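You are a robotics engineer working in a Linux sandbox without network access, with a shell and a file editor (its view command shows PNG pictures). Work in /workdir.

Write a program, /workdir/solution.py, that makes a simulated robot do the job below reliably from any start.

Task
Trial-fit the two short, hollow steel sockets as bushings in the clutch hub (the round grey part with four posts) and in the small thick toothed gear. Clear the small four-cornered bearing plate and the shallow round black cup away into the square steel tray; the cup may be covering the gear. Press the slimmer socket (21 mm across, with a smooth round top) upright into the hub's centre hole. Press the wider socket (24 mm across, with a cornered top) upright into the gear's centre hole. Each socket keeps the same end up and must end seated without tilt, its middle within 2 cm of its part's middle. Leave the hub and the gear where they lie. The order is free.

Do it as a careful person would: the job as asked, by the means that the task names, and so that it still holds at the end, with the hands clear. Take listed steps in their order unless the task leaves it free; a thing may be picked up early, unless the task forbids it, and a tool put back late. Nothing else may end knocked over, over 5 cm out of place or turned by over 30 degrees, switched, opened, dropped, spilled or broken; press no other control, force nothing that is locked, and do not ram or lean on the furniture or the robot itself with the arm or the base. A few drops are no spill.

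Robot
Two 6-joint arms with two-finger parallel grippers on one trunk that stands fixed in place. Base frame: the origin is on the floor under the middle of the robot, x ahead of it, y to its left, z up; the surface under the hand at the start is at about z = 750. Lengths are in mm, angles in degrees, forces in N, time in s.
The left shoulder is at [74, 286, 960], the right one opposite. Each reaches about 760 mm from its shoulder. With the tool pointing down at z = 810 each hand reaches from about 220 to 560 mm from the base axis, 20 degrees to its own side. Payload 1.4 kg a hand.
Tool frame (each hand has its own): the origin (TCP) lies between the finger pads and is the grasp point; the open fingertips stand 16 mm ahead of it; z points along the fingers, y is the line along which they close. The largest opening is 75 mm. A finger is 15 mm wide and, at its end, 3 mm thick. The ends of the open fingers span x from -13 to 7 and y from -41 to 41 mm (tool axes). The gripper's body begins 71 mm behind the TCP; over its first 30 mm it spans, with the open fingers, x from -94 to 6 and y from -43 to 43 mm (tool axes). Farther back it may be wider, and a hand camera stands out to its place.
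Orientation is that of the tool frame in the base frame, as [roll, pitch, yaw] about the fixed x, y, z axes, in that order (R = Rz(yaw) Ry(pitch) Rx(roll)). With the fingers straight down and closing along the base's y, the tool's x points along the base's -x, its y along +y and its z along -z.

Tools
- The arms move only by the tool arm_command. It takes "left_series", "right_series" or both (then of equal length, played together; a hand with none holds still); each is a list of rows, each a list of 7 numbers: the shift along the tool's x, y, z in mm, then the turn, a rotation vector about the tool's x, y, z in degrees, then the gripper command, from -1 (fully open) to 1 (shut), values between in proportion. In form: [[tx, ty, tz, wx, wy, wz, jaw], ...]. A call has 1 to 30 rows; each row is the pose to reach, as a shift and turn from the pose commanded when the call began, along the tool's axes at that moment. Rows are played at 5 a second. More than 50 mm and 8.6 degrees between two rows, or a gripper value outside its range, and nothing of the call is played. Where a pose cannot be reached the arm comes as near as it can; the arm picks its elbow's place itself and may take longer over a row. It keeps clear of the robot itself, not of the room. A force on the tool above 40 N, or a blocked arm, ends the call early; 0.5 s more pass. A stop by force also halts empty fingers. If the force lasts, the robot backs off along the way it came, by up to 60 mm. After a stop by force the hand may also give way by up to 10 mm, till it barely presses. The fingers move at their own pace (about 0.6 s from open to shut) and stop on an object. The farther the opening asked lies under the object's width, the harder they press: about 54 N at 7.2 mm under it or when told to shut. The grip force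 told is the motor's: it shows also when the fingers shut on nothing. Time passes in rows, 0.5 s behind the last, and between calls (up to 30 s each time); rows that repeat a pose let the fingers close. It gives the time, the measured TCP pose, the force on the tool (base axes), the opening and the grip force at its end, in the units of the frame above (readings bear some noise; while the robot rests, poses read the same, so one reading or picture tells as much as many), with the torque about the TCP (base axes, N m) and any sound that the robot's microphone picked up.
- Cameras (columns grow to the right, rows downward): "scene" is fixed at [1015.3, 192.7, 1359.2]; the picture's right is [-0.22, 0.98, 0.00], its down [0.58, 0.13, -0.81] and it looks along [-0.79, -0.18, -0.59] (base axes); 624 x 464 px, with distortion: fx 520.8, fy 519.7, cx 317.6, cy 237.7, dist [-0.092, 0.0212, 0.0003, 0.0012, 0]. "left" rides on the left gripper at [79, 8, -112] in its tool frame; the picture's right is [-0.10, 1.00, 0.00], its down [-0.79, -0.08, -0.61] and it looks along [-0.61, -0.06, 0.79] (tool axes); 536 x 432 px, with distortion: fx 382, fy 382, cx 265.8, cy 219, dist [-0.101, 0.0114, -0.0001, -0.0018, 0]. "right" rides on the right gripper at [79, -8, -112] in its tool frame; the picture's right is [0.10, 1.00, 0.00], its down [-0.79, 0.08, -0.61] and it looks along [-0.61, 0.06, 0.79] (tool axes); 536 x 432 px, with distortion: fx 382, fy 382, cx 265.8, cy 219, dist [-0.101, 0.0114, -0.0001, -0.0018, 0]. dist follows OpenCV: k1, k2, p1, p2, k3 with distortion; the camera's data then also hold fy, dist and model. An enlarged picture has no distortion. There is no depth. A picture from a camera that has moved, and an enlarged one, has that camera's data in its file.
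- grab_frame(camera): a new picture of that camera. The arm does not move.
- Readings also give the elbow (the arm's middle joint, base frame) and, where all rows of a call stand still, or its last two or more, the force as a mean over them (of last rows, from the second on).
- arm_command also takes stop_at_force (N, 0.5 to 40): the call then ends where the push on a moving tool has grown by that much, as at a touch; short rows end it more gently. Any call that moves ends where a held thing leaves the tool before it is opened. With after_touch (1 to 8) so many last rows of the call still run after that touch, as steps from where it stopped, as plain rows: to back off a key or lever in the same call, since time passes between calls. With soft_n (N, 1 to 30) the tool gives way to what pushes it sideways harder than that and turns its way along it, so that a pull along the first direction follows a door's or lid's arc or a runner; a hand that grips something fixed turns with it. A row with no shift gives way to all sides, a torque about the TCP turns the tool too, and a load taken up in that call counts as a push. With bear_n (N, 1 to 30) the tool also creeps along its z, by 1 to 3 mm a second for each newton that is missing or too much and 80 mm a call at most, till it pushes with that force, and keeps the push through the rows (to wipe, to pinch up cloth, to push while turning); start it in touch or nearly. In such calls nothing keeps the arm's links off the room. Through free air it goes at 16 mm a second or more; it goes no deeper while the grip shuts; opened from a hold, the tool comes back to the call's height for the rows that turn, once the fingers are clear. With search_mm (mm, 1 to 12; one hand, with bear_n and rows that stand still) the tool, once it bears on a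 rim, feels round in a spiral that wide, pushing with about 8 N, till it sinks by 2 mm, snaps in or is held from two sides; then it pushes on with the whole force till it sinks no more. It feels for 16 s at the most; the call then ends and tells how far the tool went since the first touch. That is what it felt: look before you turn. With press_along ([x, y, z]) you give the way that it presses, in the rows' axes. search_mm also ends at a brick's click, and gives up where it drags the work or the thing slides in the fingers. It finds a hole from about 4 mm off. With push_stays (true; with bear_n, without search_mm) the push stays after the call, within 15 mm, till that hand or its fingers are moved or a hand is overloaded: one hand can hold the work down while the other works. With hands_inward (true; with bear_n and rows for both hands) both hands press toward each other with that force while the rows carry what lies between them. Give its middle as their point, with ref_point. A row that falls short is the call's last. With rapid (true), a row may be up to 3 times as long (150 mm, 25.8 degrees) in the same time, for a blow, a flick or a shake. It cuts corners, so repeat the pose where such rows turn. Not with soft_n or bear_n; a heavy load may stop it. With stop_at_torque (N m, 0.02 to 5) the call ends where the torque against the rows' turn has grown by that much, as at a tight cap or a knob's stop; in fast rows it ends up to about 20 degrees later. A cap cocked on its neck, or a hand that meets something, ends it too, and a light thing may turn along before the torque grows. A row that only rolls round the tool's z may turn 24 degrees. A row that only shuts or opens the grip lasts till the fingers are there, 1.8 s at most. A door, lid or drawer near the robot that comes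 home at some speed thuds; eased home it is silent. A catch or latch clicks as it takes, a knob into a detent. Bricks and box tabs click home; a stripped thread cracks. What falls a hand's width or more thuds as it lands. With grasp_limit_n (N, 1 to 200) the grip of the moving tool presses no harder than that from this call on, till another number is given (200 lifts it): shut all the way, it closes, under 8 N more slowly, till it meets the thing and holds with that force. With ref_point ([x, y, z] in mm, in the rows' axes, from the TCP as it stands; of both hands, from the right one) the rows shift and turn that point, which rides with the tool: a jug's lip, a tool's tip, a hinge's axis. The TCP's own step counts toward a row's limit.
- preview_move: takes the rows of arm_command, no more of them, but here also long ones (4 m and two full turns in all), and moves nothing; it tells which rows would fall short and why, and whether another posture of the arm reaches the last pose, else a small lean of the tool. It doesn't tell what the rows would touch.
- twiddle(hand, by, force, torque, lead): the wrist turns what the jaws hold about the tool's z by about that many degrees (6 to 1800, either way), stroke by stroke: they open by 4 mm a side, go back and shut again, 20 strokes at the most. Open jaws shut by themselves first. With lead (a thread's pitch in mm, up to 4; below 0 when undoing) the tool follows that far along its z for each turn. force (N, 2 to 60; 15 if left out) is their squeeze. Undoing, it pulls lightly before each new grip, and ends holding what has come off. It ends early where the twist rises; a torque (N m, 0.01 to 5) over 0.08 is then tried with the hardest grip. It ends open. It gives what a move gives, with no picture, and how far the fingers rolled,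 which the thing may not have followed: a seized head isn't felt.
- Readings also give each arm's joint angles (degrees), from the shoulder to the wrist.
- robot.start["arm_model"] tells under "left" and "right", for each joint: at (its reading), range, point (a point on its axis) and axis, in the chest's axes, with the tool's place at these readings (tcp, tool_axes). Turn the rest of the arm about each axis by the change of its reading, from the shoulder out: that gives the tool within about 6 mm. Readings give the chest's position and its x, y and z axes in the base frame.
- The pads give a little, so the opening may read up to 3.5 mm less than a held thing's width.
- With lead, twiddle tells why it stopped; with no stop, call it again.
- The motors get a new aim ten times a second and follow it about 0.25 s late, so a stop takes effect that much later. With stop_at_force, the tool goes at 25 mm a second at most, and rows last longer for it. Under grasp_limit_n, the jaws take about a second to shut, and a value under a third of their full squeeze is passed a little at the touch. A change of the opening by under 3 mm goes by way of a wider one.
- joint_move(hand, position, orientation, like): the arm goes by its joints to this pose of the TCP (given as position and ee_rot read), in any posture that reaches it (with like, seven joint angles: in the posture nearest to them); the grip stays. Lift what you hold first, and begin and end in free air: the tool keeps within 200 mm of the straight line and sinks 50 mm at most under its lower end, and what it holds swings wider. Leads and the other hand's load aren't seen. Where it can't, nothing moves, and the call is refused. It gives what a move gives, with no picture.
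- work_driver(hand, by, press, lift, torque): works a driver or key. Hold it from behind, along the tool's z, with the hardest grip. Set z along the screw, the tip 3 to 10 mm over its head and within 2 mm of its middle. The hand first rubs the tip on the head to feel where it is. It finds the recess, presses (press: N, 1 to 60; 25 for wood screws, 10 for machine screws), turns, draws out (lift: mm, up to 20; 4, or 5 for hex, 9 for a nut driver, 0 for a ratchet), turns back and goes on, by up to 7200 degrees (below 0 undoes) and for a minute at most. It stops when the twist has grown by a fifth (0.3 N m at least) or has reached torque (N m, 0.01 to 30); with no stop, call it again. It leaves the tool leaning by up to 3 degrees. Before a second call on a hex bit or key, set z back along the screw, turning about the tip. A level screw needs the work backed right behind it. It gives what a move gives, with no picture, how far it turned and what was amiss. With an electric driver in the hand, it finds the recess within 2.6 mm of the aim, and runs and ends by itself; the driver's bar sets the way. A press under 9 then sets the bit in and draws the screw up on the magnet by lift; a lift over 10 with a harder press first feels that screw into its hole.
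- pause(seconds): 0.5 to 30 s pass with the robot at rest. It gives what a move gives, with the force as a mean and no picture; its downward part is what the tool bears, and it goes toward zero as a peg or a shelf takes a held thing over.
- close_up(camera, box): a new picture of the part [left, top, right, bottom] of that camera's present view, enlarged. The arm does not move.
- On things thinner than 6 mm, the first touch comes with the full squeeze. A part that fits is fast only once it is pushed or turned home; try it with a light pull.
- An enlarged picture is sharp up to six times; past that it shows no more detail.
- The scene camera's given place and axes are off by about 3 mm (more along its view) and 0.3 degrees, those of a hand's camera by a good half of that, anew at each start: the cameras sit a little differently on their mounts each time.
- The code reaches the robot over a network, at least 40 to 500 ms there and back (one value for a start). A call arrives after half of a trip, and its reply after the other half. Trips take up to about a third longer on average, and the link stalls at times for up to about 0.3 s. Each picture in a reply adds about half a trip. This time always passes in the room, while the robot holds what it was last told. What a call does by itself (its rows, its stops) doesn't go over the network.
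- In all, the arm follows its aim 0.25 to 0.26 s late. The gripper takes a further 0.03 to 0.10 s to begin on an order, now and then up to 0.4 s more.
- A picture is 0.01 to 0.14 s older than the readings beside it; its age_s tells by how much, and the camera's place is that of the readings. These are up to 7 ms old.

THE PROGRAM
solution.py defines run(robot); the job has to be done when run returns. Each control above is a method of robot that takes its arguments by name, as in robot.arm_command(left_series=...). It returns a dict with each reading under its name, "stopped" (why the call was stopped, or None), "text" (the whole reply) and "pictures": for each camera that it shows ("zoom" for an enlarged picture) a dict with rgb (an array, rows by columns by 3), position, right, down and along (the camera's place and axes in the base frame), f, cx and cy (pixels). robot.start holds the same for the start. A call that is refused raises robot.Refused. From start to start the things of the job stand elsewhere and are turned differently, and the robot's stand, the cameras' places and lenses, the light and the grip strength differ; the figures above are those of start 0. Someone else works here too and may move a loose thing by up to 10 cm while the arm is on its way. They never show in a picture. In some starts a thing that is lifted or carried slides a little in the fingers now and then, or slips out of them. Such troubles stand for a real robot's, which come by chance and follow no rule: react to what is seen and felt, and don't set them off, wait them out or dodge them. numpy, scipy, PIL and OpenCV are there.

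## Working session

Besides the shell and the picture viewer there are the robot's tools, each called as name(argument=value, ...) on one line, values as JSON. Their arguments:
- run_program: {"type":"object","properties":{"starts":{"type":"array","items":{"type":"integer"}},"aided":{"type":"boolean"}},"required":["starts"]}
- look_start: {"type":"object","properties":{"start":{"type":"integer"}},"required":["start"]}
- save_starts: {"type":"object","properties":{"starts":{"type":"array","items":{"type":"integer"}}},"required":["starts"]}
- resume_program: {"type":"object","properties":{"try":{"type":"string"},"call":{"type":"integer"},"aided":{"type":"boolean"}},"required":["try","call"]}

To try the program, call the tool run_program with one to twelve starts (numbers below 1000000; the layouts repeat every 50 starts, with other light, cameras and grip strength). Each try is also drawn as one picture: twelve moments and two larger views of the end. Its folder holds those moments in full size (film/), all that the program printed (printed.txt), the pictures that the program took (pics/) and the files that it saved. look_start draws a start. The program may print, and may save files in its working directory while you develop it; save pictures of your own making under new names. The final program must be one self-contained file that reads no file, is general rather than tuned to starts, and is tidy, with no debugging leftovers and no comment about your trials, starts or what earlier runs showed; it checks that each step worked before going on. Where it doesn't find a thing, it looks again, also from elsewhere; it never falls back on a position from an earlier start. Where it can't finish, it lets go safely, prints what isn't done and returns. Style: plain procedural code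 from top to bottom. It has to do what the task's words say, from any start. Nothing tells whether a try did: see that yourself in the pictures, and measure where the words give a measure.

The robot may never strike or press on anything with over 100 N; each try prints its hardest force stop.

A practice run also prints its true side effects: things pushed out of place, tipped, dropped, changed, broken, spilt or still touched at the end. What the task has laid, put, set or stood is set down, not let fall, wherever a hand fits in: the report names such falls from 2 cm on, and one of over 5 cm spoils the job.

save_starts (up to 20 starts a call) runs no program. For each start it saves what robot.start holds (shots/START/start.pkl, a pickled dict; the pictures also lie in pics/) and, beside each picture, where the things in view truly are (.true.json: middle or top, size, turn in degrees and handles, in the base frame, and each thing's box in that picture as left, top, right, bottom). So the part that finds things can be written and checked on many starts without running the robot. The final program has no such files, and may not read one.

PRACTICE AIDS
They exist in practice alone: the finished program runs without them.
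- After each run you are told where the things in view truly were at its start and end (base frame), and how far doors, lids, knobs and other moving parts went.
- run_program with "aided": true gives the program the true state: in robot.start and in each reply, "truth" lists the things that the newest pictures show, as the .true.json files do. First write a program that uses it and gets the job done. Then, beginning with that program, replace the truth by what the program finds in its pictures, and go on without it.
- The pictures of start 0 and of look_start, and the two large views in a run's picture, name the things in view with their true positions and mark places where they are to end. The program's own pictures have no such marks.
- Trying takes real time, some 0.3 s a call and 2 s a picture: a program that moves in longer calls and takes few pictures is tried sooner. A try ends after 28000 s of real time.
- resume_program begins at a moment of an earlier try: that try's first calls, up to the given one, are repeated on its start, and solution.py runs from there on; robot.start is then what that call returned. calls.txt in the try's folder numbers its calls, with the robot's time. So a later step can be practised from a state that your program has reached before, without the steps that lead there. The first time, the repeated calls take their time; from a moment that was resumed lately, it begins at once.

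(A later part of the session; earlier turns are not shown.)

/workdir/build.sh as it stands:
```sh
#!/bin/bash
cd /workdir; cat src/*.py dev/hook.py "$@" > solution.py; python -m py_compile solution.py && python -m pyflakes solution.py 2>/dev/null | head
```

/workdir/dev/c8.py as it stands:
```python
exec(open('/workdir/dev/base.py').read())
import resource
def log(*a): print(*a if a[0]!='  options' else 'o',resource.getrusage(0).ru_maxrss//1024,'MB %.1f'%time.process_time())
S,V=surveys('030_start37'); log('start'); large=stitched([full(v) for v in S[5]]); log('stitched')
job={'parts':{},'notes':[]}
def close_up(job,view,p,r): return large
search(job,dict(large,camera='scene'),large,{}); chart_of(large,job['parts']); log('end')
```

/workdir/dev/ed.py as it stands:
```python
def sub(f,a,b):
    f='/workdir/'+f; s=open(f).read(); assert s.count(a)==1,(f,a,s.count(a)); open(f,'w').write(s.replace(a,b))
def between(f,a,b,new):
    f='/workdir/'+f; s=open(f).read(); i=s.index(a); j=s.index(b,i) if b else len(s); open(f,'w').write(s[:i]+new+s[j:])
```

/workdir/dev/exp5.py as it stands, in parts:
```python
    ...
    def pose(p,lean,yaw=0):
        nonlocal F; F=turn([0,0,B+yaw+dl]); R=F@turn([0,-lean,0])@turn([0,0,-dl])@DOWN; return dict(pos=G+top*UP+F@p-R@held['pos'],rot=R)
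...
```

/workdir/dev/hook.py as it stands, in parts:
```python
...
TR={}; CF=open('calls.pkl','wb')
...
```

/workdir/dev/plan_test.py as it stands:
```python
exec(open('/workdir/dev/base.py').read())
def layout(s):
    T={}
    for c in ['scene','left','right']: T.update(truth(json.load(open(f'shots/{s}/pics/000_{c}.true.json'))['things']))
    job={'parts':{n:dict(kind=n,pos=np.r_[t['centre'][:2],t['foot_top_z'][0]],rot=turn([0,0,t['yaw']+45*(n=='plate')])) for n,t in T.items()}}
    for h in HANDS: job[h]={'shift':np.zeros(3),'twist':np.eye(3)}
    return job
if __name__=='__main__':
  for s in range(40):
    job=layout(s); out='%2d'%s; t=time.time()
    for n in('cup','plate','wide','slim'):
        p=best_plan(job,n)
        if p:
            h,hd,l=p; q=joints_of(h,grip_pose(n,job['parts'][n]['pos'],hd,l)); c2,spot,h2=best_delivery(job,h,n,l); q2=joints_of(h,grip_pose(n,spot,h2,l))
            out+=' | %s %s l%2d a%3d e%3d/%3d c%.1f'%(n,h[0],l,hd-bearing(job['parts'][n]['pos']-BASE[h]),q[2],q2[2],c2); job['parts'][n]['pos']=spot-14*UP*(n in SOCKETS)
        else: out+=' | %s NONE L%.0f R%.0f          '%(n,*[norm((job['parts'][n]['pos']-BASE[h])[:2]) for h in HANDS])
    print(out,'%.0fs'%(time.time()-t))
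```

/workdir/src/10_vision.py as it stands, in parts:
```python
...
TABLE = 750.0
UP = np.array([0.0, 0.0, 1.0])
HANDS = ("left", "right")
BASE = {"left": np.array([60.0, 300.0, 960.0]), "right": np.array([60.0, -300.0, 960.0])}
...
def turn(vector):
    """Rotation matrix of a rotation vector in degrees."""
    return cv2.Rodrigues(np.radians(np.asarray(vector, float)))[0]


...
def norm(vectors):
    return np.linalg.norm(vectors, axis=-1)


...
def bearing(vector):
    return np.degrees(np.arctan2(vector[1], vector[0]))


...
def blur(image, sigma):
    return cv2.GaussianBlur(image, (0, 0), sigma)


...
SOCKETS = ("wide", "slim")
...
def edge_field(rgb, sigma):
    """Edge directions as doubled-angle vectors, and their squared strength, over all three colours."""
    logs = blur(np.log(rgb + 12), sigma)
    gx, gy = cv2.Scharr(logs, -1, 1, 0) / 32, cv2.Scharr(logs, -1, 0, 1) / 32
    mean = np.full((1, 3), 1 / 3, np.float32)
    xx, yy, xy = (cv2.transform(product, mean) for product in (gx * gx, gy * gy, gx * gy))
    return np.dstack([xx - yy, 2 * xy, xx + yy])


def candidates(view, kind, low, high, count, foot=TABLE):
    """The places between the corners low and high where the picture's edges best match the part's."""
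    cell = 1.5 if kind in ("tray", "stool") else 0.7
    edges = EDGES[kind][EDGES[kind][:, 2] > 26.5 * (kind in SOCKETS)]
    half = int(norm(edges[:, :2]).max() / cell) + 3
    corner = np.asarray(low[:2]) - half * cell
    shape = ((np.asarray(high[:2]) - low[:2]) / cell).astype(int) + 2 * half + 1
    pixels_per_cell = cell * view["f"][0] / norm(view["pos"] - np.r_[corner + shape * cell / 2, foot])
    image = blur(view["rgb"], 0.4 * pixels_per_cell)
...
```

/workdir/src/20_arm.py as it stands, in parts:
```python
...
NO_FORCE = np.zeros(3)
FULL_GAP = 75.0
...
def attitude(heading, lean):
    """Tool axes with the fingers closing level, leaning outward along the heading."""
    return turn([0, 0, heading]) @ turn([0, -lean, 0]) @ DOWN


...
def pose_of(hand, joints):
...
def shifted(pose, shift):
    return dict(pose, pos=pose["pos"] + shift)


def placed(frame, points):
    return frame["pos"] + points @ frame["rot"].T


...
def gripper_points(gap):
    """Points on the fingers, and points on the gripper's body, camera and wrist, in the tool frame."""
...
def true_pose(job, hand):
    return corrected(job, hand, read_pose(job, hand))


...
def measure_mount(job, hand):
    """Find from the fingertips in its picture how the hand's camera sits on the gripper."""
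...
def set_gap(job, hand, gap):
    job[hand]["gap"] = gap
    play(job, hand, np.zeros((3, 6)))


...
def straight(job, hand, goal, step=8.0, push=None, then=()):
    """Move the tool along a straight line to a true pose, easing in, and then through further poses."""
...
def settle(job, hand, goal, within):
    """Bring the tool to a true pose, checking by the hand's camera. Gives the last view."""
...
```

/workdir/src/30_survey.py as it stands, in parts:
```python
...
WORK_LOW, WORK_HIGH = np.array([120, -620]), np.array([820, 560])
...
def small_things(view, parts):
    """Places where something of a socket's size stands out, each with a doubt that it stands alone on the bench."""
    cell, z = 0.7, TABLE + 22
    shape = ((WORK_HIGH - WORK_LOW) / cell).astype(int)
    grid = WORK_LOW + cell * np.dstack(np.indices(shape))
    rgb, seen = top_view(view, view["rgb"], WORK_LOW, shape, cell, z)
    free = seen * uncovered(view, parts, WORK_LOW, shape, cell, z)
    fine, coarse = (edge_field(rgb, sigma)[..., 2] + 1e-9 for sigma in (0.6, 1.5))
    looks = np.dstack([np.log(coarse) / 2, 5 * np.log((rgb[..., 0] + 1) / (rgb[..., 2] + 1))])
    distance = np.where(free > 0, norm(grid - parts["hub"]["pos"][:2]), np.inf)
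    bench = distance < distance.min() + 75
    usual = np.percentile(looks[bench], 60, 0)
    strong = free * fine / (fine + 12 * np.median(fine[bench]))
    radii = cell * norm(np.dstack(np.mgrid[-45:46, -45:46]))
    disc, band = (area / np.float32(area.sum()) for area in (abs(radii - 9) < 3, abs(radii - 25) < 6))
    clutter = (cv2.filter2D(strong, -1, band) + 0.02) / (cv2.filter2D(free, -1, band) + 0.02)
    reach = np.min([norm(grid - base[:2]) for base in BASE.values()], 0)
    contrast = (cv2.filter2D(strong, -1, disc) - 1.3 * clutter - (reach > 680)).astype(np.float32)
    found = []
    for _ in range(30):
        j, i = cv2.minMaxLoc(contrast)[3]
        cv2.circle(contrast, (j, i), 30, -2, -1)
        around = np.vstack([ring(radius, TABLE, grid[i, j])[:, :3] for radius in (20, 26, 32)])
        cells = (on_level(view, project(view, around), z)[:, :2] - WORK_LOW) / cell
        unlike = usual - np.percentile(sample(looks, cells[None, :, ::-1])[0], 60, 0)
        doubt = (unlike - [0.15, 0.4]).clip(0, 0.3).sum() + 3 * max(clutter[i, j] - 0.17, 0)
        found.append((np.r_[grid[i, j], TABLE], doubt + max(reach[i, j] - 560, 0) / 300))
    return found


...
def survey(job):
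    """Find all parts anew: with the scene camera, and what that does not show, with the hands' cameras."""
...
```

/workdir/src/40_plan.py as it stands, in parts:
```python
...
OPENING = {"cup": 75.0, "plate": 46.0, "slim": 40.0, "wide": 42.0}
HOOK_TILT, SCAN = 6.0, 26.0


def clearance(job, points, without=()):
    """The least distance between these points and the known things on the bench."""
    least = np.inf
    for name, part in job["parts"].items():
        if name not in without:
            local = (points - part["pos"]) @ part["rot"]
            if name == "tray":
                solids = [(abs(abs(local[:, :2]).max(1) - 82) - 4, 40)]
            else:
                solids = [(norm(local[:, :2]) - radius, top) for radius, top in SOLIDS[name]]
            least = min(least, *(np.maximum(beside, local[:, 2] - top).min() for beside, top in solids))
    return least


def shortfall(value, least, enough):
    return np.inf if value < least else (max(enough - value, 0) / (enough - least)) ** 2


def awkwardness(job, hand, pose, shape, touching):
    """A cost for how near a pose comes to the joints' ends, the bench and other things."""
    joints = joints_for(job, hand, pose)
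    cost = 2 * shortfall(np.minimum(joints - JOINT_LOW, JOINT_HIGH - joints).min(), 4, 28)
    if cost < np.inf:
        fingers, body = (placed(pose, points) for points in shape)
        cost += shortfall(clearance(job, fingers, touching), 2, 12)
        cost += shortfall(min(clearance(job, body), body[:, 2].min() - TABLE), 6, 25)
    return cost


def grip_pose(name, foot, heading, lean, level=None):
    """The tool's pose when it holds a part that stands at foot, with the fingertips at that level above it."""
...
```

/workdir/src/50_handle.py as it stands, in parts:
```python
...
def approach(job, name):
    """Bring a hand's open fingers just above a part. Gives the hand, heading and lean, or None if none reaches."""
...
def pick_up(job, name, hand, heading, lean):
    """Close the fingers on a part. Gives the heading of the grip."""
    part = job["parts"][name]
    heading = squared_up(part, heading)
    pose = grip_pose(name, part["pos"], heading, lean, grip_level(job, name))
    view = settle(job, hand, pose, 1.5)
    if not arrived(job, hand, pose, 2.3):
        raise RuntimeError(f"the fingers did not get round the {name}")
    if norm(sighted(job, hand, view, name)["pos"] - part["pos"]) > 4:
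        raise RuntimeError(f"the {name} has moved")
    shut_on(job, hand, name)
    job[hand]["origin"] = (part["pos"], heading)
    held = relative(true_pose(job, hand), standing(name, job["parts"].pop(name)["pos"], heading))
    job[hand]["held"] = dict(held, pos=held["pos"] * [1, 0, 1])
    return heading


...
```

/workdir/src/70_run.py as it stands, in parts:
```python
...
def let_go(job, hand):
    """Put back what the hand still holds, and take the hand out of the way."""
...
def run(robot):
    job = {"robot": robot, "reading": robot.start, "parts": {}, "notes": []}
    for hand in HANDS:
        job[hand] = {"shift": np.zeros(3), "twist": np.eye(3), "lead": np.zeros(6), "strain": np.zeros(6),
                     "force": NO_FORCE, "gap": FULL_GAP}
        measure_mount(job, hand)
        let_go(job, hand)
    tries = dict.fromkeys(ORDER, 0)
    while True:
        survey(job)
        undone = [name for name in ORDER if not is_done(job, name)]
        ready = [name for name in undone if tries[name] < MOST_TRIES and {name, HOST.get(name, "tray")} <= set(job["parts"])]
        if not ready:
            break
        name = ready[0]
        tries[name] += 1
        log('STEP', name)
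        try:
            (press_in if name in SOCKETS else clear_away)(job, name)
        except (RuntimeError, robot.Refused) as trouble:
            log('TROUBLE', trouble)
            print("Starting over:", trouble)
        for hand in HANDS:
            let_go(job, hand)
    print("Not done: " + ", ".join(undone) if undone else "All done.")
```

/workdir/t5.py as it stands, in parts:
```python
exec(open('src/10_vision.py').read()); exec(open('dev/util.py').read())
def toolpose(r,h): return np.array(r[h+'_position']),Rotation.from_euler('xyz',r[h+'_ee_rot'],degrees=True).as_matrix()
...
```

```bash
cd /workdir && for s in 34 36; do grep -E "^(STEP|TROUBLE)|left the tool" runs/030_start$s/log.txt | cut -c1-80; done; cat > /tmp/e9.py <<'EOF'
exec(open('/workdir/dev/ed.py').read())
sub('src/40_plan.py','''    """The least distance between these points and the known things on the bench."""
    least = np.inf
''','''    """The least distance from these points to the known things on the bench and the beam that bears the arms."""
    least = (points[:, ::2] - BEAM_EDGE).max(1).min()
''')
sub('src/40_plan.py','''HOOK_TILT, SCAN = 6.0, 26.0
''','''HOOK_TILT, SCAN = 6.0, 26.0
BEAM_EDGE = np.array([166.0, 866.0])
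''')
sub('src/40_plan.py','''body[:, 2].min() - TABLE), 6, 25)
''','''body[:, 2].min() - TABLE), 6, 25)
        cost += shortfall(clearance(job, placed(pose_of(hand, joints), shape[1]), job["parts"]), 3, 10)
        cost += 0.5 * sum(norm(pose["pos"] - grip["pos"]) < 12 and norm(pose["rot"] - grip["rot"]).max() < 0.25
                          for grip in job[hand]["failed"])
''')
sub('src/40_plan.py','''the bench and other things."""''','''the bench, other things and grips that failed."""''')
sub('src/50_handle.py','''        raise RuntimeError(f"the fingers did not get round''','''        job[hand]["failed"].append(pose)
        raise RuntimeError(f"the fingers did not get round''')
sub('src/70_run.py','''"gap": FULL_GAP}''','''"gap": FULL_GAP, "failed": []}''')
sub('dev/plan_test.py',"'twist':np.eye(3)}","'twist':np.eye(3),'failed':[]}")
sub('dev/plan_test.py',"for s in range(40):","for s in map(int,sys.argv[1:]):")
EOF
python /tmp/e9.py; python dev/plan_test.py $(seq 0 19) > /tmp/a.txt & python dev/plan_test.py $(seq 20 39) > /tmp/b.txt; wait; cat /tmp/a.txt /tmp/b.txt | grep -E "NONE|c[1-9]|c0.[6-9]|^( 0|32|22)"
cat > dev/exp11.py <<'EOF'
def topple(job,name,rng):
    plan=approach(job,name); hand=plan[0]; heading=pick_up(job,name,*plan); foot=job[hand]['origin'][0]; shape=gripper_points(40)
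    for _ in range(400):
        a=rng.uniform(0,360); spot=foot+np.r_[rng.uniform(0,70),rng.uniform(-50,50),0]
        if spot[0]<job['parts']['cup']['pos'][0]-75 or clearance(job,spot[None]-50*UP)<38: continue
        sock={'pos':spot+11*UP,'rot':turn(turn([0,0,a])@[0,50,0])@turn([0,0,bearing(spot-BASE[hand])+rng.uniform(-40,40)])}
        held=job[hand]['held']; rot=sock['rot']@held['rot'].T; pose={'pos':sock['pos']-rot@held['pos'],'rot':rot}
        if awkwardness(job,hand,pose,shape,[name])<2: break
    else: raise RuntimeError('no topple')
    straight(job,hand,shifted(true_pose(job,hand),50*UP)); straight(job,hand,shifted(pose,40*UP)); settle(job,hand,pose,2)
    job[hand].pop('held'); set_gap(job,hand,50)
    for h in (15,40):
        view=settle(job,hand,shifted(pose,h*UP),4); c=np.array(TR[name]['centre']); close_up(job,view,c,32)
    for lean,aside in ((10,-50),(10,50),(40,0)):
        p={'pos':c+45*UP,'rot':attitude(bearing(c-BASE[hand])+aside,lean)}
        if awkwardness(job,hand,p,shape,[name])<9:
            view=settle(job,hand,p,6); close_up(job,view,c,32)
def _run(robot):
    job = {"robot": robot, "reading": robot.start, "parts": {}, "notes": []}
    for hand in HANDS:
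        job[hand] = {"shift": np.zeros(3), "twist": np.eye(3), "lead": np.zeros(6), "strain": np.zeros(6), "force": NO_FORCE, "gap": FULL_GAP,"failed":[]}
        measure_mount(job, hand); let_go(job, hand)
    survey(job); rng=np.random.default_rng(int(abs(job['parts']['hub']['pos'].sum())*100))
    for name in SOCKETS:
        try: topple(job,name,rng)
        except RuntimeError as e: print(e)
        for hand in HANDS: let_go(job,hand)
    survey(job)
    for name in SOCKETS: close_up(job,job['scene'],np.array(TR[name]['centre']),25); print(name,TR[name]['tilt'])
EOF
./build.sh dev/exp11.py
```

```text
STEP cup
STEP plate
    #103 t151 r 11 [649.0, -35.1, 803.6] F [-0.1, 0.7, 0.5] gap 0.0 43.3  EXTRA 
TROUBLE the right arm was stopped: stopped in row 11 (right hand): the held thin
STEP plate
STEP wide
STEP wide
STEP wide
STEP slim
STEP cup
STEP plate
    #109 t164 r 11 [550.6, 63.8, 833.8] F [-3.4, -4.5, -0.9] gap 0.0 37.9  EXTRA
TROUBLE the right arm was stopped: stopped in row 8 (right hand): the held thing
STEP plate
STEP wide
STEP slim
 0 | cup r l18 a  0 e101/ 40 c0.4 | plate r l33 a  0 e 40/ 45 c0.4 | wide r l 9 a 27 e123/ 89 c0.0 | slim r l12 a 31 e106/ 67 c0.0 1s
 1 | cup l l21 a  0 e 47/104 c0.4 | plate l l39 a  0 e 35/129 c0.9 | wide r l12 a 25 e100/ 61 c0.0 | slim l l27 a  6 e 95/ 55 c0.1 1s
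 3 | cup l l36 a  0 e 43/111 c0.4 | plate l l48 a  0 e 26/129 c0.9 | wide r l15 a-24 e101/ 58 c0.0 | slim r l27 a -1 e 88/ 57 c0.0 1s
 4 | cup r l27 a  0 e 99/ 39 c0.7 | plate r l45 a  0 e 41/ 47 c0.7 | wide r l12 a -6 e121/ 78 c0.0 | slim r l36 a 20 e 90/ 60 c0.0 1s
 8 | cup l l36 a  0 e 43/ 98 c0.4 | plate NONE L699 R715           | wide r l15 a-18 e 88/ 58 c0.0 | slim l l39 a 25 e 89/ 58 c0.1 1s
 9 | cup l l21 a  0 e 47/ 97 c0.3 | plate l l39 a  0 e 35/ 97 c0.6 | wide r l12 a-22 e 77/ 61 c0.0 | slim l l21 a  4 e123/ 59 c0.0 1s
10 | cup r l24 a  0 e108/ 41 c0.4 | plate r l36 a  0 e 47/ 39 c0.6 | wide r l12 a  1 e 98/ 93 c0.0 | slim r l24 a 21 e120/ 57 c0.0 1s
11 | cup l l21 a  0 e 47/100 c0.4 | plate l l39 a  0 e 35/126 c0.7 | wide r l12 a-14 e 53/ 61 c0.0 | slim l l18 a -3 e 60/ 86 c0.0 1s
12 | cup l l18 a  0 e 55/122 c0.5 | plate r l30 a  0 e 43/ 37 c0.6 | wide r l 0 a  7 e120/ 83 c0.0 | slim r l12 a -2 e 88/ 61 c0.0 1s
15 | cup r l24 a  0 e108/ 45 c0.5 | plate r l36 a  0 e 47/ 40 c0.6 | wide r l12 a-17 e108/ 93 c0.0 | slim r l24 a -1 e 92/ 57 c0.0 1s
17 | cup l l21 a  0 e 46/111 c0.3 | plate l l33 a  0 e 36/138 c1.2 | wide r l12 a 38 e 97/ 86 c0.0 | slim l l24 a-22 e110/ 59 c0.0 1s
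18 | cup l l21 a  0 e 47/110 c0.3 | plate l l39 a  0 e 35/137 c1.5 | wide r l12 a  0 e 89/ 61 c0.0 | slim l l21 a -6 e 81/ 56 c0.0 1s
20 | cup l l36 a  0 e 43/114 c0.4 | plate r l42 a  0 e 33/ 44 c0.6 | wide r l12 a-22 e 53/ 78 c0.0 | slim r l21 a 16 e107/ 60 c0.0 1s
21 | cup r l30 a  0 e103/ 42 c0.6 | plate r l45 a  0 e 41/ 38 c0.8 | wide r l12 a -6 e104/ 78 c0.0 | slim r l36 a 18 e104/ 60 c0.0 1s
22 | cup l l12 a  0 e 44/ 99 c0.3 | plate l l30 a  0 e 42/100 c0.2 | wide r l 6 a 36 e126/ 68 c0.0 | slim r l21 a  3 e 60/ 58 c0.0 1s
23 | cup l l27 a  0 e 42/104 c0.4 | plate l l45 a-12 e 35/127 c1.2 | wide r l12 a 11 e117/ 71 c0.0 | slim l l33 a -3 e 96/ 57 c0.1 1s
24 | cup r l27 a  0 e112/ 44 c0.3 | plate r l42 a  0 e 58/ 38 c0.6 | wide r l12 a -1 e108/ 93 c0.0 | slim r l24 a-22 e101/ 57 c0.0 1s
25 | cup l l36 a  0 e 43/111 c0.4 | plate NONE L699 R715           | wide r l15 a 24 e 64/ 58 c0.0 | slim l l21 a  0 e107/ 60 c0.0 1s
26 | cup l l18 a  0 e 55/116 c0.4 | plate r l30 a  0 e 43/ 44 c0.6 | wide r l12 a 17 e111/ 99 c0.0 | slim l l15 a  5 e 72/ 60 c0.0 1s
27 | cup r l24 a  0 e 95/ 47 c0.3 | plate r l45 a  0 e 41/ 54 c0.6 | wide r l 9 a-32 e107/ 73 c0.0 | slim l l39 a-28 e 89/ 57 c0.1 1s
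28 | cup l l27 a  0 e 42/109 c0.4 | plate l l45 a-12 e 35/130 c1.3 | wide r l12 a  0 e 88/ 71 c0.0 | slim l l33 a-10 e105/ 57 c0.1 1s
29 | cup l l36 a  0 e 43/115 c0.4 | plate r l45 a  0 e 41/ 51 c1.2 | wide r l12 a  9 e104/ 78 c0.0 | slim r l36 a 21 e111/ 60 c0.0 1s
30 | cup l l27 a  0 e 42/110 c0.3 | plate l l45 a-12 e 35/134 c1.4 | wide r l12 a-26 e 88/ 71 c0.0 | slim l l33 a-25 e 71/ 57 c0.1 1s
32 | cup l l21 a  0 e 46/100 c0.3 | plate l l33 a  0 e 36/127 c0.4 | wide r l12 a 15 e 58/ 86 c0.0 | slim l l24 a-52 e123/ 59 c0.0 1s
35 | cup l l21 a  0 e 47/101 c0.3 | plate l l39 a  0 e 35/134 c1.0 | wide r l12 a-22 e 78/ 61 c0.0 | slim l l12 a-14 e105/ 68 c0.0 1s
36 | cup r l27 a  0 e 99/ 43 c0.6 | plate r l45 a  0 e 41/ 46 c0.9 | wide r l12 a  3 e 92/ 78 c0.0 | slim r l15 a -4 e 97/ 63 c0.0 1s
38 | cup l l36 a  0 e 43/103 c0.4 | plate r l42 a  0 e 33/ 67 c0.8 | wide r l12 a 18 e 94/ 78 c0.0 | slim r l36 a 58 e 88/ 60 c0.0 1s
39 | cup l l36 a  0 e 43/101 c0.3 | plate NONE L699 R715           | wide r l15 a 19 e 68/ 58 c0.0 | slim l l18 a 11 e 49/ 56 c0.0 0s
```

run_program(starts=[2,7,10,15,17,24,29,0], aided=true)

```text
start 2: the program ran to its end; ended at 37 s after 28 calls; force stops 0; side effects: none; picture: runs/031_start2/film.png
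truly, at the start (base frame, mm): clutch lifter plate middle [533.0, 164.0, 756.0], turned -109.0 degrees; steel soaking tray middle [355.0, 326.0, 770.0], turned 89.0 degrees; socket middle [266.0, 194.0, 764.0], turned 87.0 degrees; clutch hub middle [342.0, 61.0, 766.0], turned 88.0 degrees; oil spinner cup middle [360.0, -60.0, 772.0], turned -90.0 degrees; socket middle [283.0, -181.0, 764.0], turned 68.0 degrees; primary drive gear middle [360.0, -60.0, 757.0], turned -90.0 degrees; low round stool middle [566.0, 403.0, 833.0], turned -90.0 degrees; small nut middle [604.0, 243.0, 752.0], turned -80.0 degrees; used clutch spring middle [588.0, -57.0, 762.0], turned -123.0 degrees; wire brush middle [265.0, -420.0, 770.0], turned 88.0 degrees; used clutch spring middle [598.0, -41.0, 762.0], turned -123.0 degrees; used clutch spring middle [608.0, -25.0, 762.0], turned -123.0 degrees; socket extension bar middle [644.0, 102.0, 763.0], turned -90.0 degrees; used clutch spring middle [640.0, -27.0, 770.0], turned -90.0 degrees; blue plastic scraper middle [374.0, -394.0, 761.0], turned 85.0 degrees
truly, at the end (base frame, mm): clutch lifter plate middle [533.0, 164.0, 756.0], turned -109.0 degrees; steel soaking tray middle [355.0, 326.0, 770.0], turned 89.0 degrees; socket middle [266.0, 194.0, 764.0], turned 87.0 degrees; clutch hub middle [342.0, 61.0, 766.0], turned 88.0 degrees; oil spinner cup middle [360.0, -60.0, 772.0], turned -90.0 degrees; socket middle [283.0, -181.0, 764.0], turned 68.0 degrees; primary drive gear middle [360.0, -60.0, 757.0], turned -90.0 degrees; oily grey rag middle [290.0, -700.0, 758.0], its own corners [[351.0, -623.0, 751.0], [385.0, -712.0, 751.0], [261.0, -806.0, 751.0], [201.0, -689.0, 749.0]], 72% lying open; wire brush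 middle [265.0, -420.0, 770.0], turned 88.0 degrees; blue plastic scraper middle [374.0, -394.0, 761.0], turned 85.0 degrees; long cover bolt middle [285.0, -890.0, 758.0], turned 166.0 degrees; long cover bolt middle [271.0, -890.0, 758.0], turned -7.0 degrees; long cover bolt middle [306.0, -890.0, 758.0], turned 166.0 degrees; long cover bolt middle [292.0, -890.0, 758.0], turned -14.0 degrees; long cover bolt middle [326.0, -890.0, 758.0], turned 166.0 degrees; steel bolt dish middle [320.0, -890.0, 766.0], turned -90.0 degrees
CRASH KeyError('gear')
real 65 s, cpu 14, calls 28, pics 25

start 7: the program ran to its end; ended at 43 s after 28 calls; force stops 0; side effects: none; picture: runs/031_start7/film.png
truly, at the start (base frame, mm): clutch lifter plate middle [637.0, 196.0, 756.0], turned -93.0 degrees; steel soaking tray middle [499.0, 249.0, 770.0], turned -90.0 degrees; socket middle [349.0, 199.0, 764.0], turned -142.0 degrees; clutch hub middle [560.0, 80.0, 766.0], turned -90.0 degrees; oil spinner cup middle [460.0, -60.0, 772.0], turned -90.0 degrees; socket middle [538.0, -130.0, 764.0], turned -48.0 degrees; primary drive gear middle [460.0, -60.0, 757.0], turned -90.0 degrees; wire brush middle [365.0, -420.0, 770.0], turned 88.0 degrees; low round stool middle [666.0, 403.0, 833.0], turned -90.0 degrees; small nut middle [704.0, 243.0, 752.0], turned -80.0 degrees
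truly, at the end (base frame, mm): clutch lifter plate middle [637.0, 196.0, 756.0], turned -93.0 degrees; steel soaking tray middle [499.0, 249.0, 770.0], turned -90.0 degrees; socket middle [349.0, 199.0, 764.0], turned -142.0 degrees; clutch hub middle [560.0, 80.0, 766.0], turned -90.0 degrees; oil spinner cup middle [460.0, -60.0, 772.0], turned -90.0 degrees; socket middle [538.0, -130.0, 764.0], turned -48.0 degrees; primary drive gear middle [460.0, -60.0, 757.0], turned -90.0 degrees; wire brush middle [365.0, -420.0, 770.0], turned 88.0 degrees; oily grey rag middle [390.0, -700.0, 758.0], its own corners [[451.0, -623.0, 751.0], [485.0, -712.0, 751.0], [361.0, -806.0, 751.0], [301.0, -689.0, 749.0]], 72% lying open; blue plastic scraper middle [474.0, -394.0, 761.0], turned 85.0 degrees
CRASH KeyError('gear')
real 59 s, cpu 13, calls 28, pics 25

start 10: the program ran to its end; ended at 37 s after 28 calls; force stops 0; side effects: none; picture: runs/031_start10/film.png
truly, at the start (base frame, mm): clutch lifter plate middle [600.0, -31.0, 756.0], turned -90.0 degrees; steel soaking tray middle [369.0, 206.0, 770.0], turned -147.0 degrees; socket middle [330.0, -115.0, 764.0], turned 56.0 degrees; clutch hub middle [510.0, -20.0, 766.0], turned -90.0 degrees; oil spinner cup middle [410.0, -160.0, 772.0], turned -90.0 degrees; socket middle [418.0, -348.0, 764.0], turned -126.0 degrees; primary drive gear middle [410.0, -160.0, 757.0], turned -90.0 degrees; wire brush middle [315.0, -520.0, 770.0], turned 88.0 degrees; used clutch spring middle [638.0, -157.0, 762.0], turned -123.0 degrees; used clutch spring middle [648.0, -141.0, 762.0], turned -123.0 degrees; used clutch spring middle [658.0, -125.0, 762.0], turned -123.0 degrees; blue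 plastic scraper middle [424.0, -494.0, 761.0], turned 85.0 degrees; low round stool middle [616.0, 303.0, 833.0], turned -90.0 degrees
truly, at the end (base frame, mm): clutch lifter plate middle [600.0, -31.0, 756.0], turned -90.0 degrees; steel soaking tray middle [369.0, 206.0, 770.0], turned -147.0 degrees; socket middle [330.0, -115.0, 764.0], turned 56.0 degrees; clutch hub middle [510.0, -20.0, 766.0], turned -90.0 degrees; oil spinner cup middle [410.0, -160.0, 772.0], turned -90.0 degrees; socket middle [418.0, -348.0, 764.0], turned -126.0 degrees; primary drive gear middle [410.0, -160.0, 757.0], turned -90.0 degrees; wire brush middle [315.0, -520.0, 770.0], turned 88.0 degrees; blue plastic scraper middle [424.0, -494.0, 761.0], turned 85.0 degrees; oily grey rag middle [340.0, -800.0, 758.0], its own corners [[401.0, -723.0, 751.0], [435.0, -812.0, 751.0], [311.0, -906.0, 751.0], [251.0, -789.0, 749.0]], 72% lying open
CRASH KeyError('gear')
real 58 s, cpu 13, calls 28, pics 25

start 15: the program ran to its end; ended at 39 s after 28 calls; force stops 0; side effects: none; picture: runs/031_start15/film.png
truly, at the start (base frame, mm): clutch lifter plate middle [600.0, -31.0, 756.0], turned -90.0 degrees; steel soaking tray middle [366.0, 197.0, 770.0], turned 26.0 degrees; socket middle [309.0, 56.0, 764.0], turned -66.0 degrees; clutch hub middle [510.0, -20.0, 766.0], turned -90.0 degrees; oil spinner cup middle [410.0, -160.0, 772.0], turned -90.0 degrees; socket middle [382.0, -345.0, 764.0], turned -145.0 degrees; primary drive gear middle [410.0, -160.0, 757.0], turned -90.0 degrees; wire brush middle [315.0, -520.0, 770.0], turned 88.0 degrees; used clutch spring middle [638.0, -157.0, 762.0], turned -123.0 degrees; used clutch spring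 middle [648.0, -141.0, 762.0], turned -123.0 degrees; used clutch spring middle [658.0, -125.0, 762.0], turned -123.0 degrees; blue plastic scraper middle [424.0, -494.0, 761.0], turned 85.0 degrees; low round stool middle [616.0, 303.0, 833.0], turned -90.0 degrees
truly, at the end (base frame, mm): clutch lifter plate middle [600.0, -31.0, 756.0], turned -90.0 degrees; steel soaking tray middle [366.0, 197.0, 770.0], turned 26.0 degrees; socket middle [309.0, 56.0, 764.0], turned -66.0 degrees; clutch hub middle [510.0, -20.0, 766.0], turned -90.0 degrees; oil spinner cup middle [410.0, -160.0, 772.0], turned -90.0 degrees; socket middle [382.0, -345.0, 764.0], turned -145.0 degrees; primary drive gear middle [410.0, -160.0, 757.0], turned -90.0 degrees; wire brush middle [315.0, -520.0, 770.0], turned 88.0 degrees; blue plastic scraper middle [424.0, -494.0, 761.0], turned 85.0 degrees; oily grey rag middle [340.0, -800.0, 758.0], its own corners [[401.0, -723.0, 751.0], [435.0, -812.0, 751.0], [311.0, -906.0, 751.0], [251.0, -789.0, 749.0]], 72% lying open
CRASH KeyError('gear')
real 67 s, cpu 14, calls 28, pics 25

start 17: the program ran to its end; ended at 28 s after 28 calls; force stops 0; side effects: none; picture: runs/031_start17/film.png
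truly, at the start (base frame, mm): clutch lifter plate middle [600.0, 19.0, 756.0], turned -90.0 degrees; steel soaking tray middle [379.0, 316.0, 770.0], turned 16.0 degrees; socket middle [336.0, 59.0, 764.0], turned 116.0 degrees; clutch hub middle [510.0, 30.0, 766.0], turned -90.0 degrees; oil spinner cup middle [410.0, -110.0, 772.0], turned -90.0 degrees; socket middle [397.0, -167.0, 764.0], turned -60.0 degrees; primary drive gear middle [410.0, -110.0, 757.0], turned -90.0 degrees; low round stool middle [616.0, 353.0, 833.0], turned -90.0 degrees; small nut middle [654.0, 193.0, 752.0], turned -80.0 degrees; wire brush middle [315.0, -470.0, 770.0], turned 88.0 degrees; used clutch spring middle [638.0, -107.0, 762.0], turned -123.0 degrees; used clutch spring middle [648.0, -91.0, 762.0], turned -123.0 degrees; used clutch spring middle [658.0, -75.0, 762.0], turned -123.0 degrees
truly, at the end (base frame, mm): clutch lifter plate middle [600.0, 19.0, 756.0], turned -90.0 degrees; steel soaking tray middle [379.0, 316.0, 770.0], turned 16.0 degrees; socket middle [336.0, 59.0, 764.0], turned 116.0 degrees; clutch hub middle [510.0, 30.0, 766.0], turned -90.0 degrees; oil spinner cup middle [410.0, -110.0, 772.0], turned -90.0 degrees; socket middle [397.0, -167.0, 764.0], turned -60.0 degrees; primary drive gear middle [410.0, -110.0, 757.0], turned -90.0 degrees; wire brush middle [315.0, -470.0, 770.0], turned 88.0 degrees; oily grey rag middle [340.0, -750.0, 758.0], its own corners [[401.0, -673.0, 751.0], [435.0, -762.0, 751.0], [311.0, -856.0, 751.0], [251.0, -739.0, 749.0]], 72% lying open; blue plastic scraper middle [424.0, -444.0, 761.0], turned 85.0 degrees
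CRASH KeyError('gear')
real 50 s, cpu 13, calls 28, pics 25

start 24: the program ran to its end; ended at 36 s after 28 calls; force stops 0; side effects: none; picture: runs/031_start24/film.png
truly, at the start (base frame, mm): clutch lifter plate middle [600.0, -31.0, 756.0], turned -90.0 degrees; steel soaking tray middle [356.0, 229.0, 770.0], turned 153.0 degrees; socket middle [335.0, -11.0, 764.0], turned -36.0 degrees; clutch hub middle [510.0, -20.0, 766.0], turned -90.0 degrees; oil spinner cup middle [410.0, -160.0, 772.0], turned -90.0 degrees; socket middle [386.0, -305.0, 764.0], turned 118.0 degrees; primary drive gear middle [410.0, -160.0, 757.0], turned -90.0 degrees; wire brush middle [315.0, -520.0, 770.0], turned 88.0 degrees; used clutch spring middle [638.0, -157.0, 762.0], turned -123.0 degrees; used clutch spring middle [648.0, -141.0, 762.0], turned -123.0 degrees; used clutch spring middle [658.0, -125.0, 762.0], turned -123.0 degrees
truly, at the end (base frame, mm): clutch lifter plate middle [600.0, -31.0, 756.0], turned -90.0 degrees; steel soaking tray middle [356.0, 229.0, 770.0], turned 153.0 degrees; socket middle [335.0, -11.0, 764.0], turned -36.0 degrees; clutch hub middle [510.0, -20.0, 766.0], turned -90.0 degrees; oil spinner cup middle [410.0, -160.0, 772.0], turned -90.0 degrees; socket middle [386.0, -305.0, 764.0], turned 118.0 degrees; primary drive gear middle [410.0, -160.0, 757.0], turned -90.0 degrees; wire brush middle [315.0, -520.0, 770.0], turned 88.0 degrees; blue plastic scraper middle [424.0, -494.0, 761.0], turned 85.0 degrees; oily grey rag middle [340.0, -800.0, 758.0], its own corners [[401.0, -723.0, 751.0], [435.0, -812.0, 751.0], [311.0, -906.0, 751.0], [251.0, -789.0, 749.0]], 72% lying open
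CRASH KeyError('gear')
real 67 s, cpu 14, calls 28, pics 25

start 29: the program ran to its end; ended at 29 s after 28 calls; force stops 0; side effects: none; picture: runs/031_start29/film.png
truly, at the start (base frame, mm): clutch lifter plate middle [650.0, -31.0, 756.0], turned -90.0 degrees; steel soaking tray middle [427.0, 250.0, 770.0], turned -79.0 degrees; socket middle [319.0, 21.0, 764.0], turned 13.0 degrees; clutch hub middle [560.0, -20.0, 766.0], turned -90.0 degrees; oil spinner cup middle [460.0, -160.0, 772.0], turned -90.0 degrees; socket middle [378.0, -179.0, 764.0], turned 30.0 degrees; primary drive gear middle [460.0, -160.0, 757.0], turned -90.0 degrees; wire brush middle [365.0, -520.0, 770.0], turned 88.0 degrees; used clutch spring middle [688.0, -157.0, 762.0], turned -123.0 degrees; used clutch spring middle [698.0, -141.0, 762.0], turned -123.0 degrees
truly, at the end (base frame, mm): clutch lifter plate middle [650.0, -31.0, 756.0], turned -90.0 degrees; steel soaking tray middle [427.0, 250.0, 770.0], turned -79.0 degrees; socket middle [319.0, 21.0, 764.0], turned 13.0 degrees; clutch hub middle [560.0, -20.0, 766.0], turned -90.0 degrees; oil spinner cup middle [460.0, -160.0, 772.0], turned -90.0 degrees; socket middle [378.0, -179.0, 764.0], turned 30.0 degrees; primary drive gear middle [460.0, -160.0, 757.0], turned -90.0 degrees; wire brush middle [365.0, -520.0, 770.0], turned 88.0 degrees; blue plastic scraper middle [474.0, -494.0, 761.0], turned 85.0 degrees; oily grey rag middle [390.0, -800.0, 758.0], its own corners [[451.0, -723.0, 751.0], [485.0, -812.0, 751.0], [361.0, -906.0, 751.0], [301.0, -789.0, 749.0]], 72% lying open
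CRASH KeyError('gear')
real 52 s, cpu 13, calls 28, pics 25

start 0: the program ran to its end; ended at 29 s after 28 calls; force stops 0; side effects: none; picture: runs/031_start0/film.png
truly, at the start (base frame, mm): clutch lifter plate middle [600.0, -31.0, 756.0], turned -90.0 degrees; steel soaking tray middle [378.0, 172.0, 770.0], turned 34.0 degrees; socket middle [286.0, -55.0, 764.0], turned -41.0 degrees; clutch hub middle [429.0, -39.0, 766.0], turned 176.0 degrees; oil spinner cup middle [410.0, -160.0, 772.0], turned -90.0 degrees; socket middle [291.0, -195.0, 764.0], turned 52.0 degrees; primary drive gear middle [410.0, -160.0, 757.0], turned -90.0 degrees; wire brush middle [315.0, -520.0, 770.0], turned 88.0 degrees; used clutch spring middle [638.0, -157.0, 762.0], turned -123.0 degrees; used clutch spring middle [648.0, -141.0, 762.0], turned -123.0 degrees; used clutch spring middle [658.0, -125.0, 762.0], turned -123.0 degrees; blue plastic scraper middle [424.0, -494.0, 761.0], turned 85.0 degrees; low round stool middle [616.0, 303.0, 833.0], turned -90.0 degrees
truly, at the end (base frame, mm): clutch lifter plate middle [600.0, -31.0, 756.0], turned -90.0 degrees; steel soaking tray middle [378.0, 172.0, 770.0], turned 34.0 degrees; socket middle [286.0, -55.0, 764.0], turned -41.0 degrees; clutch hub middle [429.0, -39.0, 766.0], turned 176.0 degrees; oil spinner cup middle [410.0, -160.0, 772.0], turned -90.0 degrees; socket middle [291.0, -195.0, 764.0], turned 52.0 degrees; primary drive gear middle [410.0, -160.0, 757.0], turned -90.0 degrees; wire brush middle [315.0, -520.0, 770.0], turned 88.0 degrees; oily grey rag middle [340.0, -800.0, 758.0], its own corners [[401.0, -723.0, 751.0], [435.0, -812.0, 751.0], [311.0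, -906.0, 751.0], [251.0, -789.0, 749.0]], 72% lying open; blue plastic scraper middle [424.0, -494.0, 761.0], turned 85.0 degrees
CRASH KeyError('gear')
real 55 s, cpu 14, calls 28, pics 25
```

```bash
cd /workdir && cat > /tmp/e10.py <<'EOF'
exec(open('/workdir/dev/ed.py').read())
between('src/10_vision.py','''    logs = blur(np.log(rgb + 12), sigma)''','''def candidates(''','''    field = np.zeros(rgb.shape, np.float32)
    for colour in range(3):
        logs = blur(np.log(rgb[..., colour] + 12), sigma)
        gx, gy = (cv2.Scharr(logs, -1, k, 1 - k, scale=1 / 32 / np.sqrt(3)) for k in (1, 0))
        field += cv2.merge([gx * gx - gy * gy, 2 * gx * gy, gx * gx + gy * gy])
    return field


''')
sub('src/30_survey.py','''    grid = WORK_LOW + cell * np.dstack(np.indices(shape))
''','''    grid = np.float32(WORK_LOW) + cell * np.dstack(np.indices(shape, np.float32))
''')
EOF
python /tmp/e10.py; python dev/c8.py; sed -i '1i def best_delivery(*a): return (0,None,None)' dev/exp11.py; ./build.sh dev/exp11.py
```

```text
start 95 MB 0.5
stitched 257 MB 0.9
  search tray [392.06 247.07 750.  ] 0.98 257 MB 2.6
  search hub [486.28  56.2  750.  ] 0.95 379 MB 3.5
  search cup [428.92 245.39 758.  ] 0.94 379 MB 4.0
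  search gear [ 411.53 -153.9   750.  ] 0.64 379 MB 4.4
  search plate [356.19 211.58 750.  ] 0.93 379 MB 8.9
  search stool [618.41 308.78 750.  ] 0.8 379 MB 9.0
o 379 MB 14.1
end 379 MB 14.3
```

run_program(starts=[7,10,15,17,24,29], aided=true)

```text
start 7: the program ran to its end; ended at 138 s after 85 calls; force stops 0; side effects: none; picture: runs/032_start7/film.png
truly, at the start (base frame, mm): clutch lifter plate middle [637.0, 196.0, 756.0], turned -93.0 degrees; steel soaking tray middle [499.0, 249.0, 770.0], turned -90.0 degrees; socket middle [349.0, 199.0, 764.0], turned -142.0 degrees; clutch hub middle [560.0, 80.0, 766.0], turned -90.0 degrees; oil spinner cup middle [460.0, -60.0, 772.0], turned -90.0 degrees; socket middle [538.0, -130.0, 764.0], turned -48.0 degrees; primary drive gear middle [460.0, -60.0, 757.0], turned -90.0 degrees; wire brush middle [365.0, -420.0, 770.0], turned 88.0 degrees; low round stool middle [666.0, 403.0, 833.0], turned -90.0 degrees; small nut middle [704.0, 243.0, 752.0], turned -80.0 degrees
truly, at the end (base frame, mm): clutch lifter plate middle [637.0, 196.0, 756.0], turned -93.0 degrees; steel soaking tray middle [499.0, 249.0, 770.0], turned -90.0 degrees; socket middle [347.0, 200.0, 764.0], turned -142.0 degrees; clutch hub middle [560.0, 80.0, 766.0], turned -90.0 degrees; oil spinner cup middle [460.0, -60.0, 772.0], turned -90.0 degrees; socket middle [594.0, -84.0, 764.0], turned -44.0 degrees; primary drive gear middle [460.0, -60.0, 757.0], turned -90.0 degrees; wire brush middle [365.0, -420.0, 770.0], turned 88.0 degrees; oily grey rag middle [390.0, -700.0, 758.0], its own corners [[451.0, -623.0, 751.0], [485.0, -712.0, 751.0], [361.0, -806.0, 751.0], [301.0, -689.0,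 749.0]], 72% lying open; blue plastic scraper middle [474.0, -394.0, 761.0], turned 85.0 degrees
the wide is not where it was thought to be
no topple
wide 0
slim 0
real 183 s, cpu 22, calls 85, pics 62

start 10: the program ran to its end; ended at 216 s after 139 calls; force stops 0; side effects: socket tipped; socket tipped; picture: runs/032_start10/film.png
truly, at the start (base frame, mm): clutch lifter plate middle [600.0, -31.0, 756.0], turned -90.0 degrees; steel soaking tray middle [369.0, 206.0, 770.0], turned -147.0 degrees; socket middle [330.0, -115.0, 764.0], turned 56.0 degrees; clutch hub middle [510.0, -20.0, 766.0], turned -90.0 degrees; oil spinner cup middle [410.0, -160.0, 772.0], turned -90.0 degrees; socket middle [418.0, -348.0, 764.0], turned -126.0 degrees; primary drive gear middle [410.0, -160.0, 757.0], turned -90.0 degrees; wire brush middle [315.0, -520.0, 770.0], turned 88.0 degrees; used clutch spring middle [638.0, -157.0, 762.0], turned -123.0 degrees; used clutch spring middle [648.0, -141.0, 762.0], turned -123.0 degrees; used clutch spring middle [658.0, -125.0, 762.0], turned -123.0 degrees; blue plastic scraper middle [424.0, -494.0, 761.0], turned 85.0 degrees; low round stool middle [616.0, 303.0, 833.0], turned -90.0 degrees
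truly, at the end (base frame, mm): clutch lifter plate middle [600.0, -31.0, 756.0], turned -90.0 degrees; steel soaking tray middle [369.0, 206.0, 770.0], turned -147.0 degrees; socket middle [358.0, -55.0, 759.0], turned -2.0 degrees; clutch hub middle [510.0, -20.0, 766.0], turned -90.0 degrees; oil spinner cup middle [410.0, -160.0, 772.0], turned -90.0 degrees; socket middle [453.0, -325.0, 760.0], turned 128.0 degrees; primary drive gear middle [410.0, -160.0, 757.0], turned -90.0 degrees; wire brush middle [315.0, -520.0, 770.0], turned 88.0 degrees; blue plastic scraper middle [424.0, -494.0, 761.0], turned 85.0 degrees; oily grey rag middle [340.0, -800.0, 758.0], its own corners [[401.0, -723.0, 751.0], [435.0, -812.0, 751.0], [311.0, -906.0, 751.0], [251.0, -789.0, 749.0]], 72% lying open
wide 90
slim 90
real 272 s, cpu 26, calls 139, pics 90

start 15: the program ran to its end; ended at 216 s after 136 calls; force stops 0; side effects: socket tipped; socket tipped; picture: runs/032_start15/film.png
truly, at the start (base frame, mm): clutch lifter plate middle [600.0, -31.0, 756.0], turned -90.0 degrees; steel soaking tray middle [366.0, 197.0, 770.0], turned 26.0 degrees; socket middle [309.0, 56.0, 764.0], turned -66.0 degrees; clutch hub middle [510.0, -20.0, 766.0], turned -90.0 degrees; oil spinner cup middle [410.0, -160.0, 772.0], turned -90.0 degrees; socket middle [382.0, -345.0, 764.0], turned -145.0 degrees; primary drive gear middle [410.0, -160.0, 757.0], turned -90.0 degrees; wire brush middle [315.0, -520.0, 770.0], turned 88.0 degrees; used clutch spring middle [638.0, -157.0, 762.0], turned -123.0 degrees; used clutch spring middle [648.0, -141.0, 762.0], turned -123.0 degrees; used clutch spring middle [658.0, -125.0, 762.0], turned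 -123.0 degrees; blue plastic scraper middle [424.0, -494.0, 761.0], turned 85.0 degrees; low round stool middle [616.0, 303.0, 833.0], turned -90.0 degrees
truly, at the end (base frame, mm): clutch lifter plate middle [600.0, -31.0, 756.0], turned -90.0 degrees; steel soaking tray middle [366.0, 197.0, 770.0], turned 26.0 degrees; socket middle [370.0, 12.0, 759.0], turned 8.0 degrees; clutch hub middle [510.0, -20.0, 766.0], turned -90.0 degrees; oil spinner cup middle [410.0, -160.0, 772.0], turned -90.0 degrees; socket middle [436.0, -320.0, 760.0], turned -177.0 degrees; primary drive gear middle [410.0, -160.0, 757.0], turned -90.0 degrees; wire brush middle [315.0, -520.0, 770.0], turned 88.0 degrees; blue plastic scraper middle [424.0, -494.0, 761.0], turned 85.0 degrees; oily grey rag middle [340.0, -800.0, 758.0], its own corners [[401.0, -723.0, 751.0], [435.0, -812.0, 751.0], [311.0, -906.0, 751.0], [251.0, -789.0, 749.0]], 72% lying open
wide 90
slim 90
real 278 s, cpu 25, calls 136, pics 90

start 17: the program ran to its end; ended at 184 s after 142 calls; force stops 0; side effects: socket tipped; socket tipped; picture: runs/032_start17/film.png
truly, at the start (base frame, mm): clutch lifter plate middle [600.0, 19.0, 756.0], turned -90.0 degrees; steel soaking tray middle [379.0, 316.0, 770.0], turned 16.0 degrees; socket middle [336.0, 59.0, 764.0], turned 116.0 degrees; clutch hub middle [510.0, 30.0, 766.0], turned -90.0 degrees; oil spinner cup middle [410.0, -110.0, 772.0], turned -90.0 degrees; socket middle [397.0, -167.0, 764.0], turned -60.0 degrees; primary drive gear middle [410.0, -110.0, 757.0], turned -90.0 degrees; low round stool middle [616.0, 353.0, 833.0], turned -90.0 degrees; small nut middle [654.0, 193.0, 752.0], turned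 -80.0 degrees; wire brush middle [315.0, -470.0, 770.0], turned 88.0 degrees; used clutch spring middle [638.0, -107.0, 762.0], turned -123.0 degrees; used clutch spring middle [648.0, -91.0, 762.0], turned -123.0 degrees; used clutch spring middle [658.0, -75.0, 762.0], turned -123.0 degrees
truly, at the end (base frame, mm): clutch lifter plate middle [600.0, 19.0, 756.0], turned -90.0 degrees; steel soaking tray middle [379.0, 316.0, 770.0], turned 16.0 degrees; socket middle [354.0, 43.0, 759.0], turned -166.0 degrees; clutch hub middle [510.0, 30.0, 766.0], turned -90.0 degrees; oil spinner cup middle [410.0, -110.0, 772.0], turned -90.0 degrees; socket middle [435.0, -214.0, 760.0], turned 9.0 degrees; primary drive gear middle [410.0, -110.0, 757.0], turned -90.0 degrees; wire brush middle [315.0, -470.0, 770.0], turned 88.0 degrees; oily grey rag middle [340.0, -750.0, 758.0], its own corners [[401.0, -673.0, 751.0], [435.0, -762.0, 751.0], [311.0, -856.0, 751.0], [251.0, -739.0, 749.0]], 72% lying open; blue plastic scraper middle [424.0, -444.0, 761.0], turned 85.0 degrees
wide 90
slim 90
real 256 s, cpu 27, calls 142, pics 90

start 24: the program ran to its end; ended at 203 s after 139 calls; force stops 0; side effects: socket tipped; socket tipped; picture: runs/032_start24/film.png
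truly, at the start (base frame, mm): clutch lifter plate middle [600.0, -31.0, 756.0], turned -90.0 degrees; steel soaking tray middle [356.0, 229.0, 770.0], turned 153.0 degrees; socket middle [335.0, -11.0, 764.0], turned -36.0 degrees; clutch hub middle [510.0, -20.0, 766.0], turned -90.0 degrees; oil spinner cup middle [410.0, -160.0, 772.0], turned -90.0 degrees; socket middle [386.0, -305.0, 764.0], turned 118.0 degrees; primary drive gear middle [410.0, -160.0, 757.0], turned -90.0 degrees; wire brush middle [315.0, -520.0, 770.0], turned 88.0 degrees; used clutch spring middle [638.0, -157.0, 762.0], turned -123.0 degrees; used clutch spring middle [648.0, -141.0, 762.0], turned -123.0 degrees; used clutch spring middle [658.0, -125.0, 762.0], turned -123.0 degrees
truly, at the end (base frame, mm): clutch lifter plate middle [600.0, -31.0, 756.0], turned -90.0 degrees; steel soaking tray middle [356.0, 229.0, 770.0], turned 153.0 degrees; socket middle [334.0, -13.0, 759.0], turned -116.0 degrees; clutch hub middle [510.0, -20.0, 766.0], turned -90.0 degrees; oil spinner cup middle [410.0, -160.0, 772.0], turned -90.0 degrees; socket middle [417.0, -326.0, 760.0], turned 180.0 degrees; primary drive gear middle [410.0, -160.0, 757.0], turned -90.0 degrees; wire brush middle [315.0, -520.0, 770.0], turned 88.0 degrees; blue plastic scraper middle [424.0, -494.0, 761.0], turned 85.0 degrees; oily grey rag middle [340.0, -800.0, 758.0], its own corners [[401.0, -723.0, 751.0], [435.0, -812.0, 751.0], [311.0, -906.0, 751.0], [251.0, -789.0, 749.0]], 72% lying open
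wide 90
slim 90
real 266 s, cpu 27, calls 139, pics 92

start 29: the program ran to its end; ended at 123 s after 101 calls; force stops 0; side effects: socket tipped; picture: runs/032_start29/film.png
truly, at the start (base frame, mm): clutch lifter plate middle [650.0, -31.0, 756.0], turned -90.0 degrees; steel soaking tray middle [427.0, 250.0, 770.0], turned -79.0 degrees; socket middle [319.0, 21.0, 764.0], turned 13.0 degrees; clutch hub middle [560.0, -20.0, 766.0], turned -90.0 degrees; oil spinner cup middle [460.0, -160.0, 772.0], turned -90.0 degrees; socket middle [378.0, -179.0, 764.0], turned 30.0 degrees; primary drive gear middle [460.0, -160.0, 757.0], turned -90.0 degrees; wire brush middle [365.0, -520.0, 770.0], turned 88.0 degrees; used clutch spring middle [688.0, -157.0, 762.0], turned -123.0 degrees; used clutch spring middle [698.0, -141.0, 762.0], turned -123.0 degrees
truly, at the end (base frame, mm): clutch lifter plate middle [650.0, -31.0, 756.0], turned -90.0 degrees; steel soaking tray middle [427.0, 250.0, 770.0], turned -79.0 degrees; socket middle [398.0, 35.0, 759.0], turned -22.0 degrees; clutch hub middle [560.0, -20.0, 766.0], turned -90.0 degrees; oil spinner cup middle [460.0, -160.0, 772.0], turned -90.0 degrees; socket middle [360.0, -278.0, 764.0], turned 34.0 degrees; primary drive gear middle [460.0, -160.0, 757.0], turned -90.0 degrees; wire brush middle [365.0, -520.0, 770.0], turned 88.0 degrees; blue plastic scraper middle [474.0, -494.0, 761.0], turned 85.0 degrees; oily grey rag middle [390.0, -800.0, 758.0], its own corners [[451.0, -723.0, 751.0], [485.0, -812.0, 751.0], [361.0, -906.0, 751.0], [301.0, -789.0, 749.0]], 72% lying open
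the wide is not where it was thought to be
wide 0
slim 90
real 180 s, cpu 23, calls 101, pics 73
```

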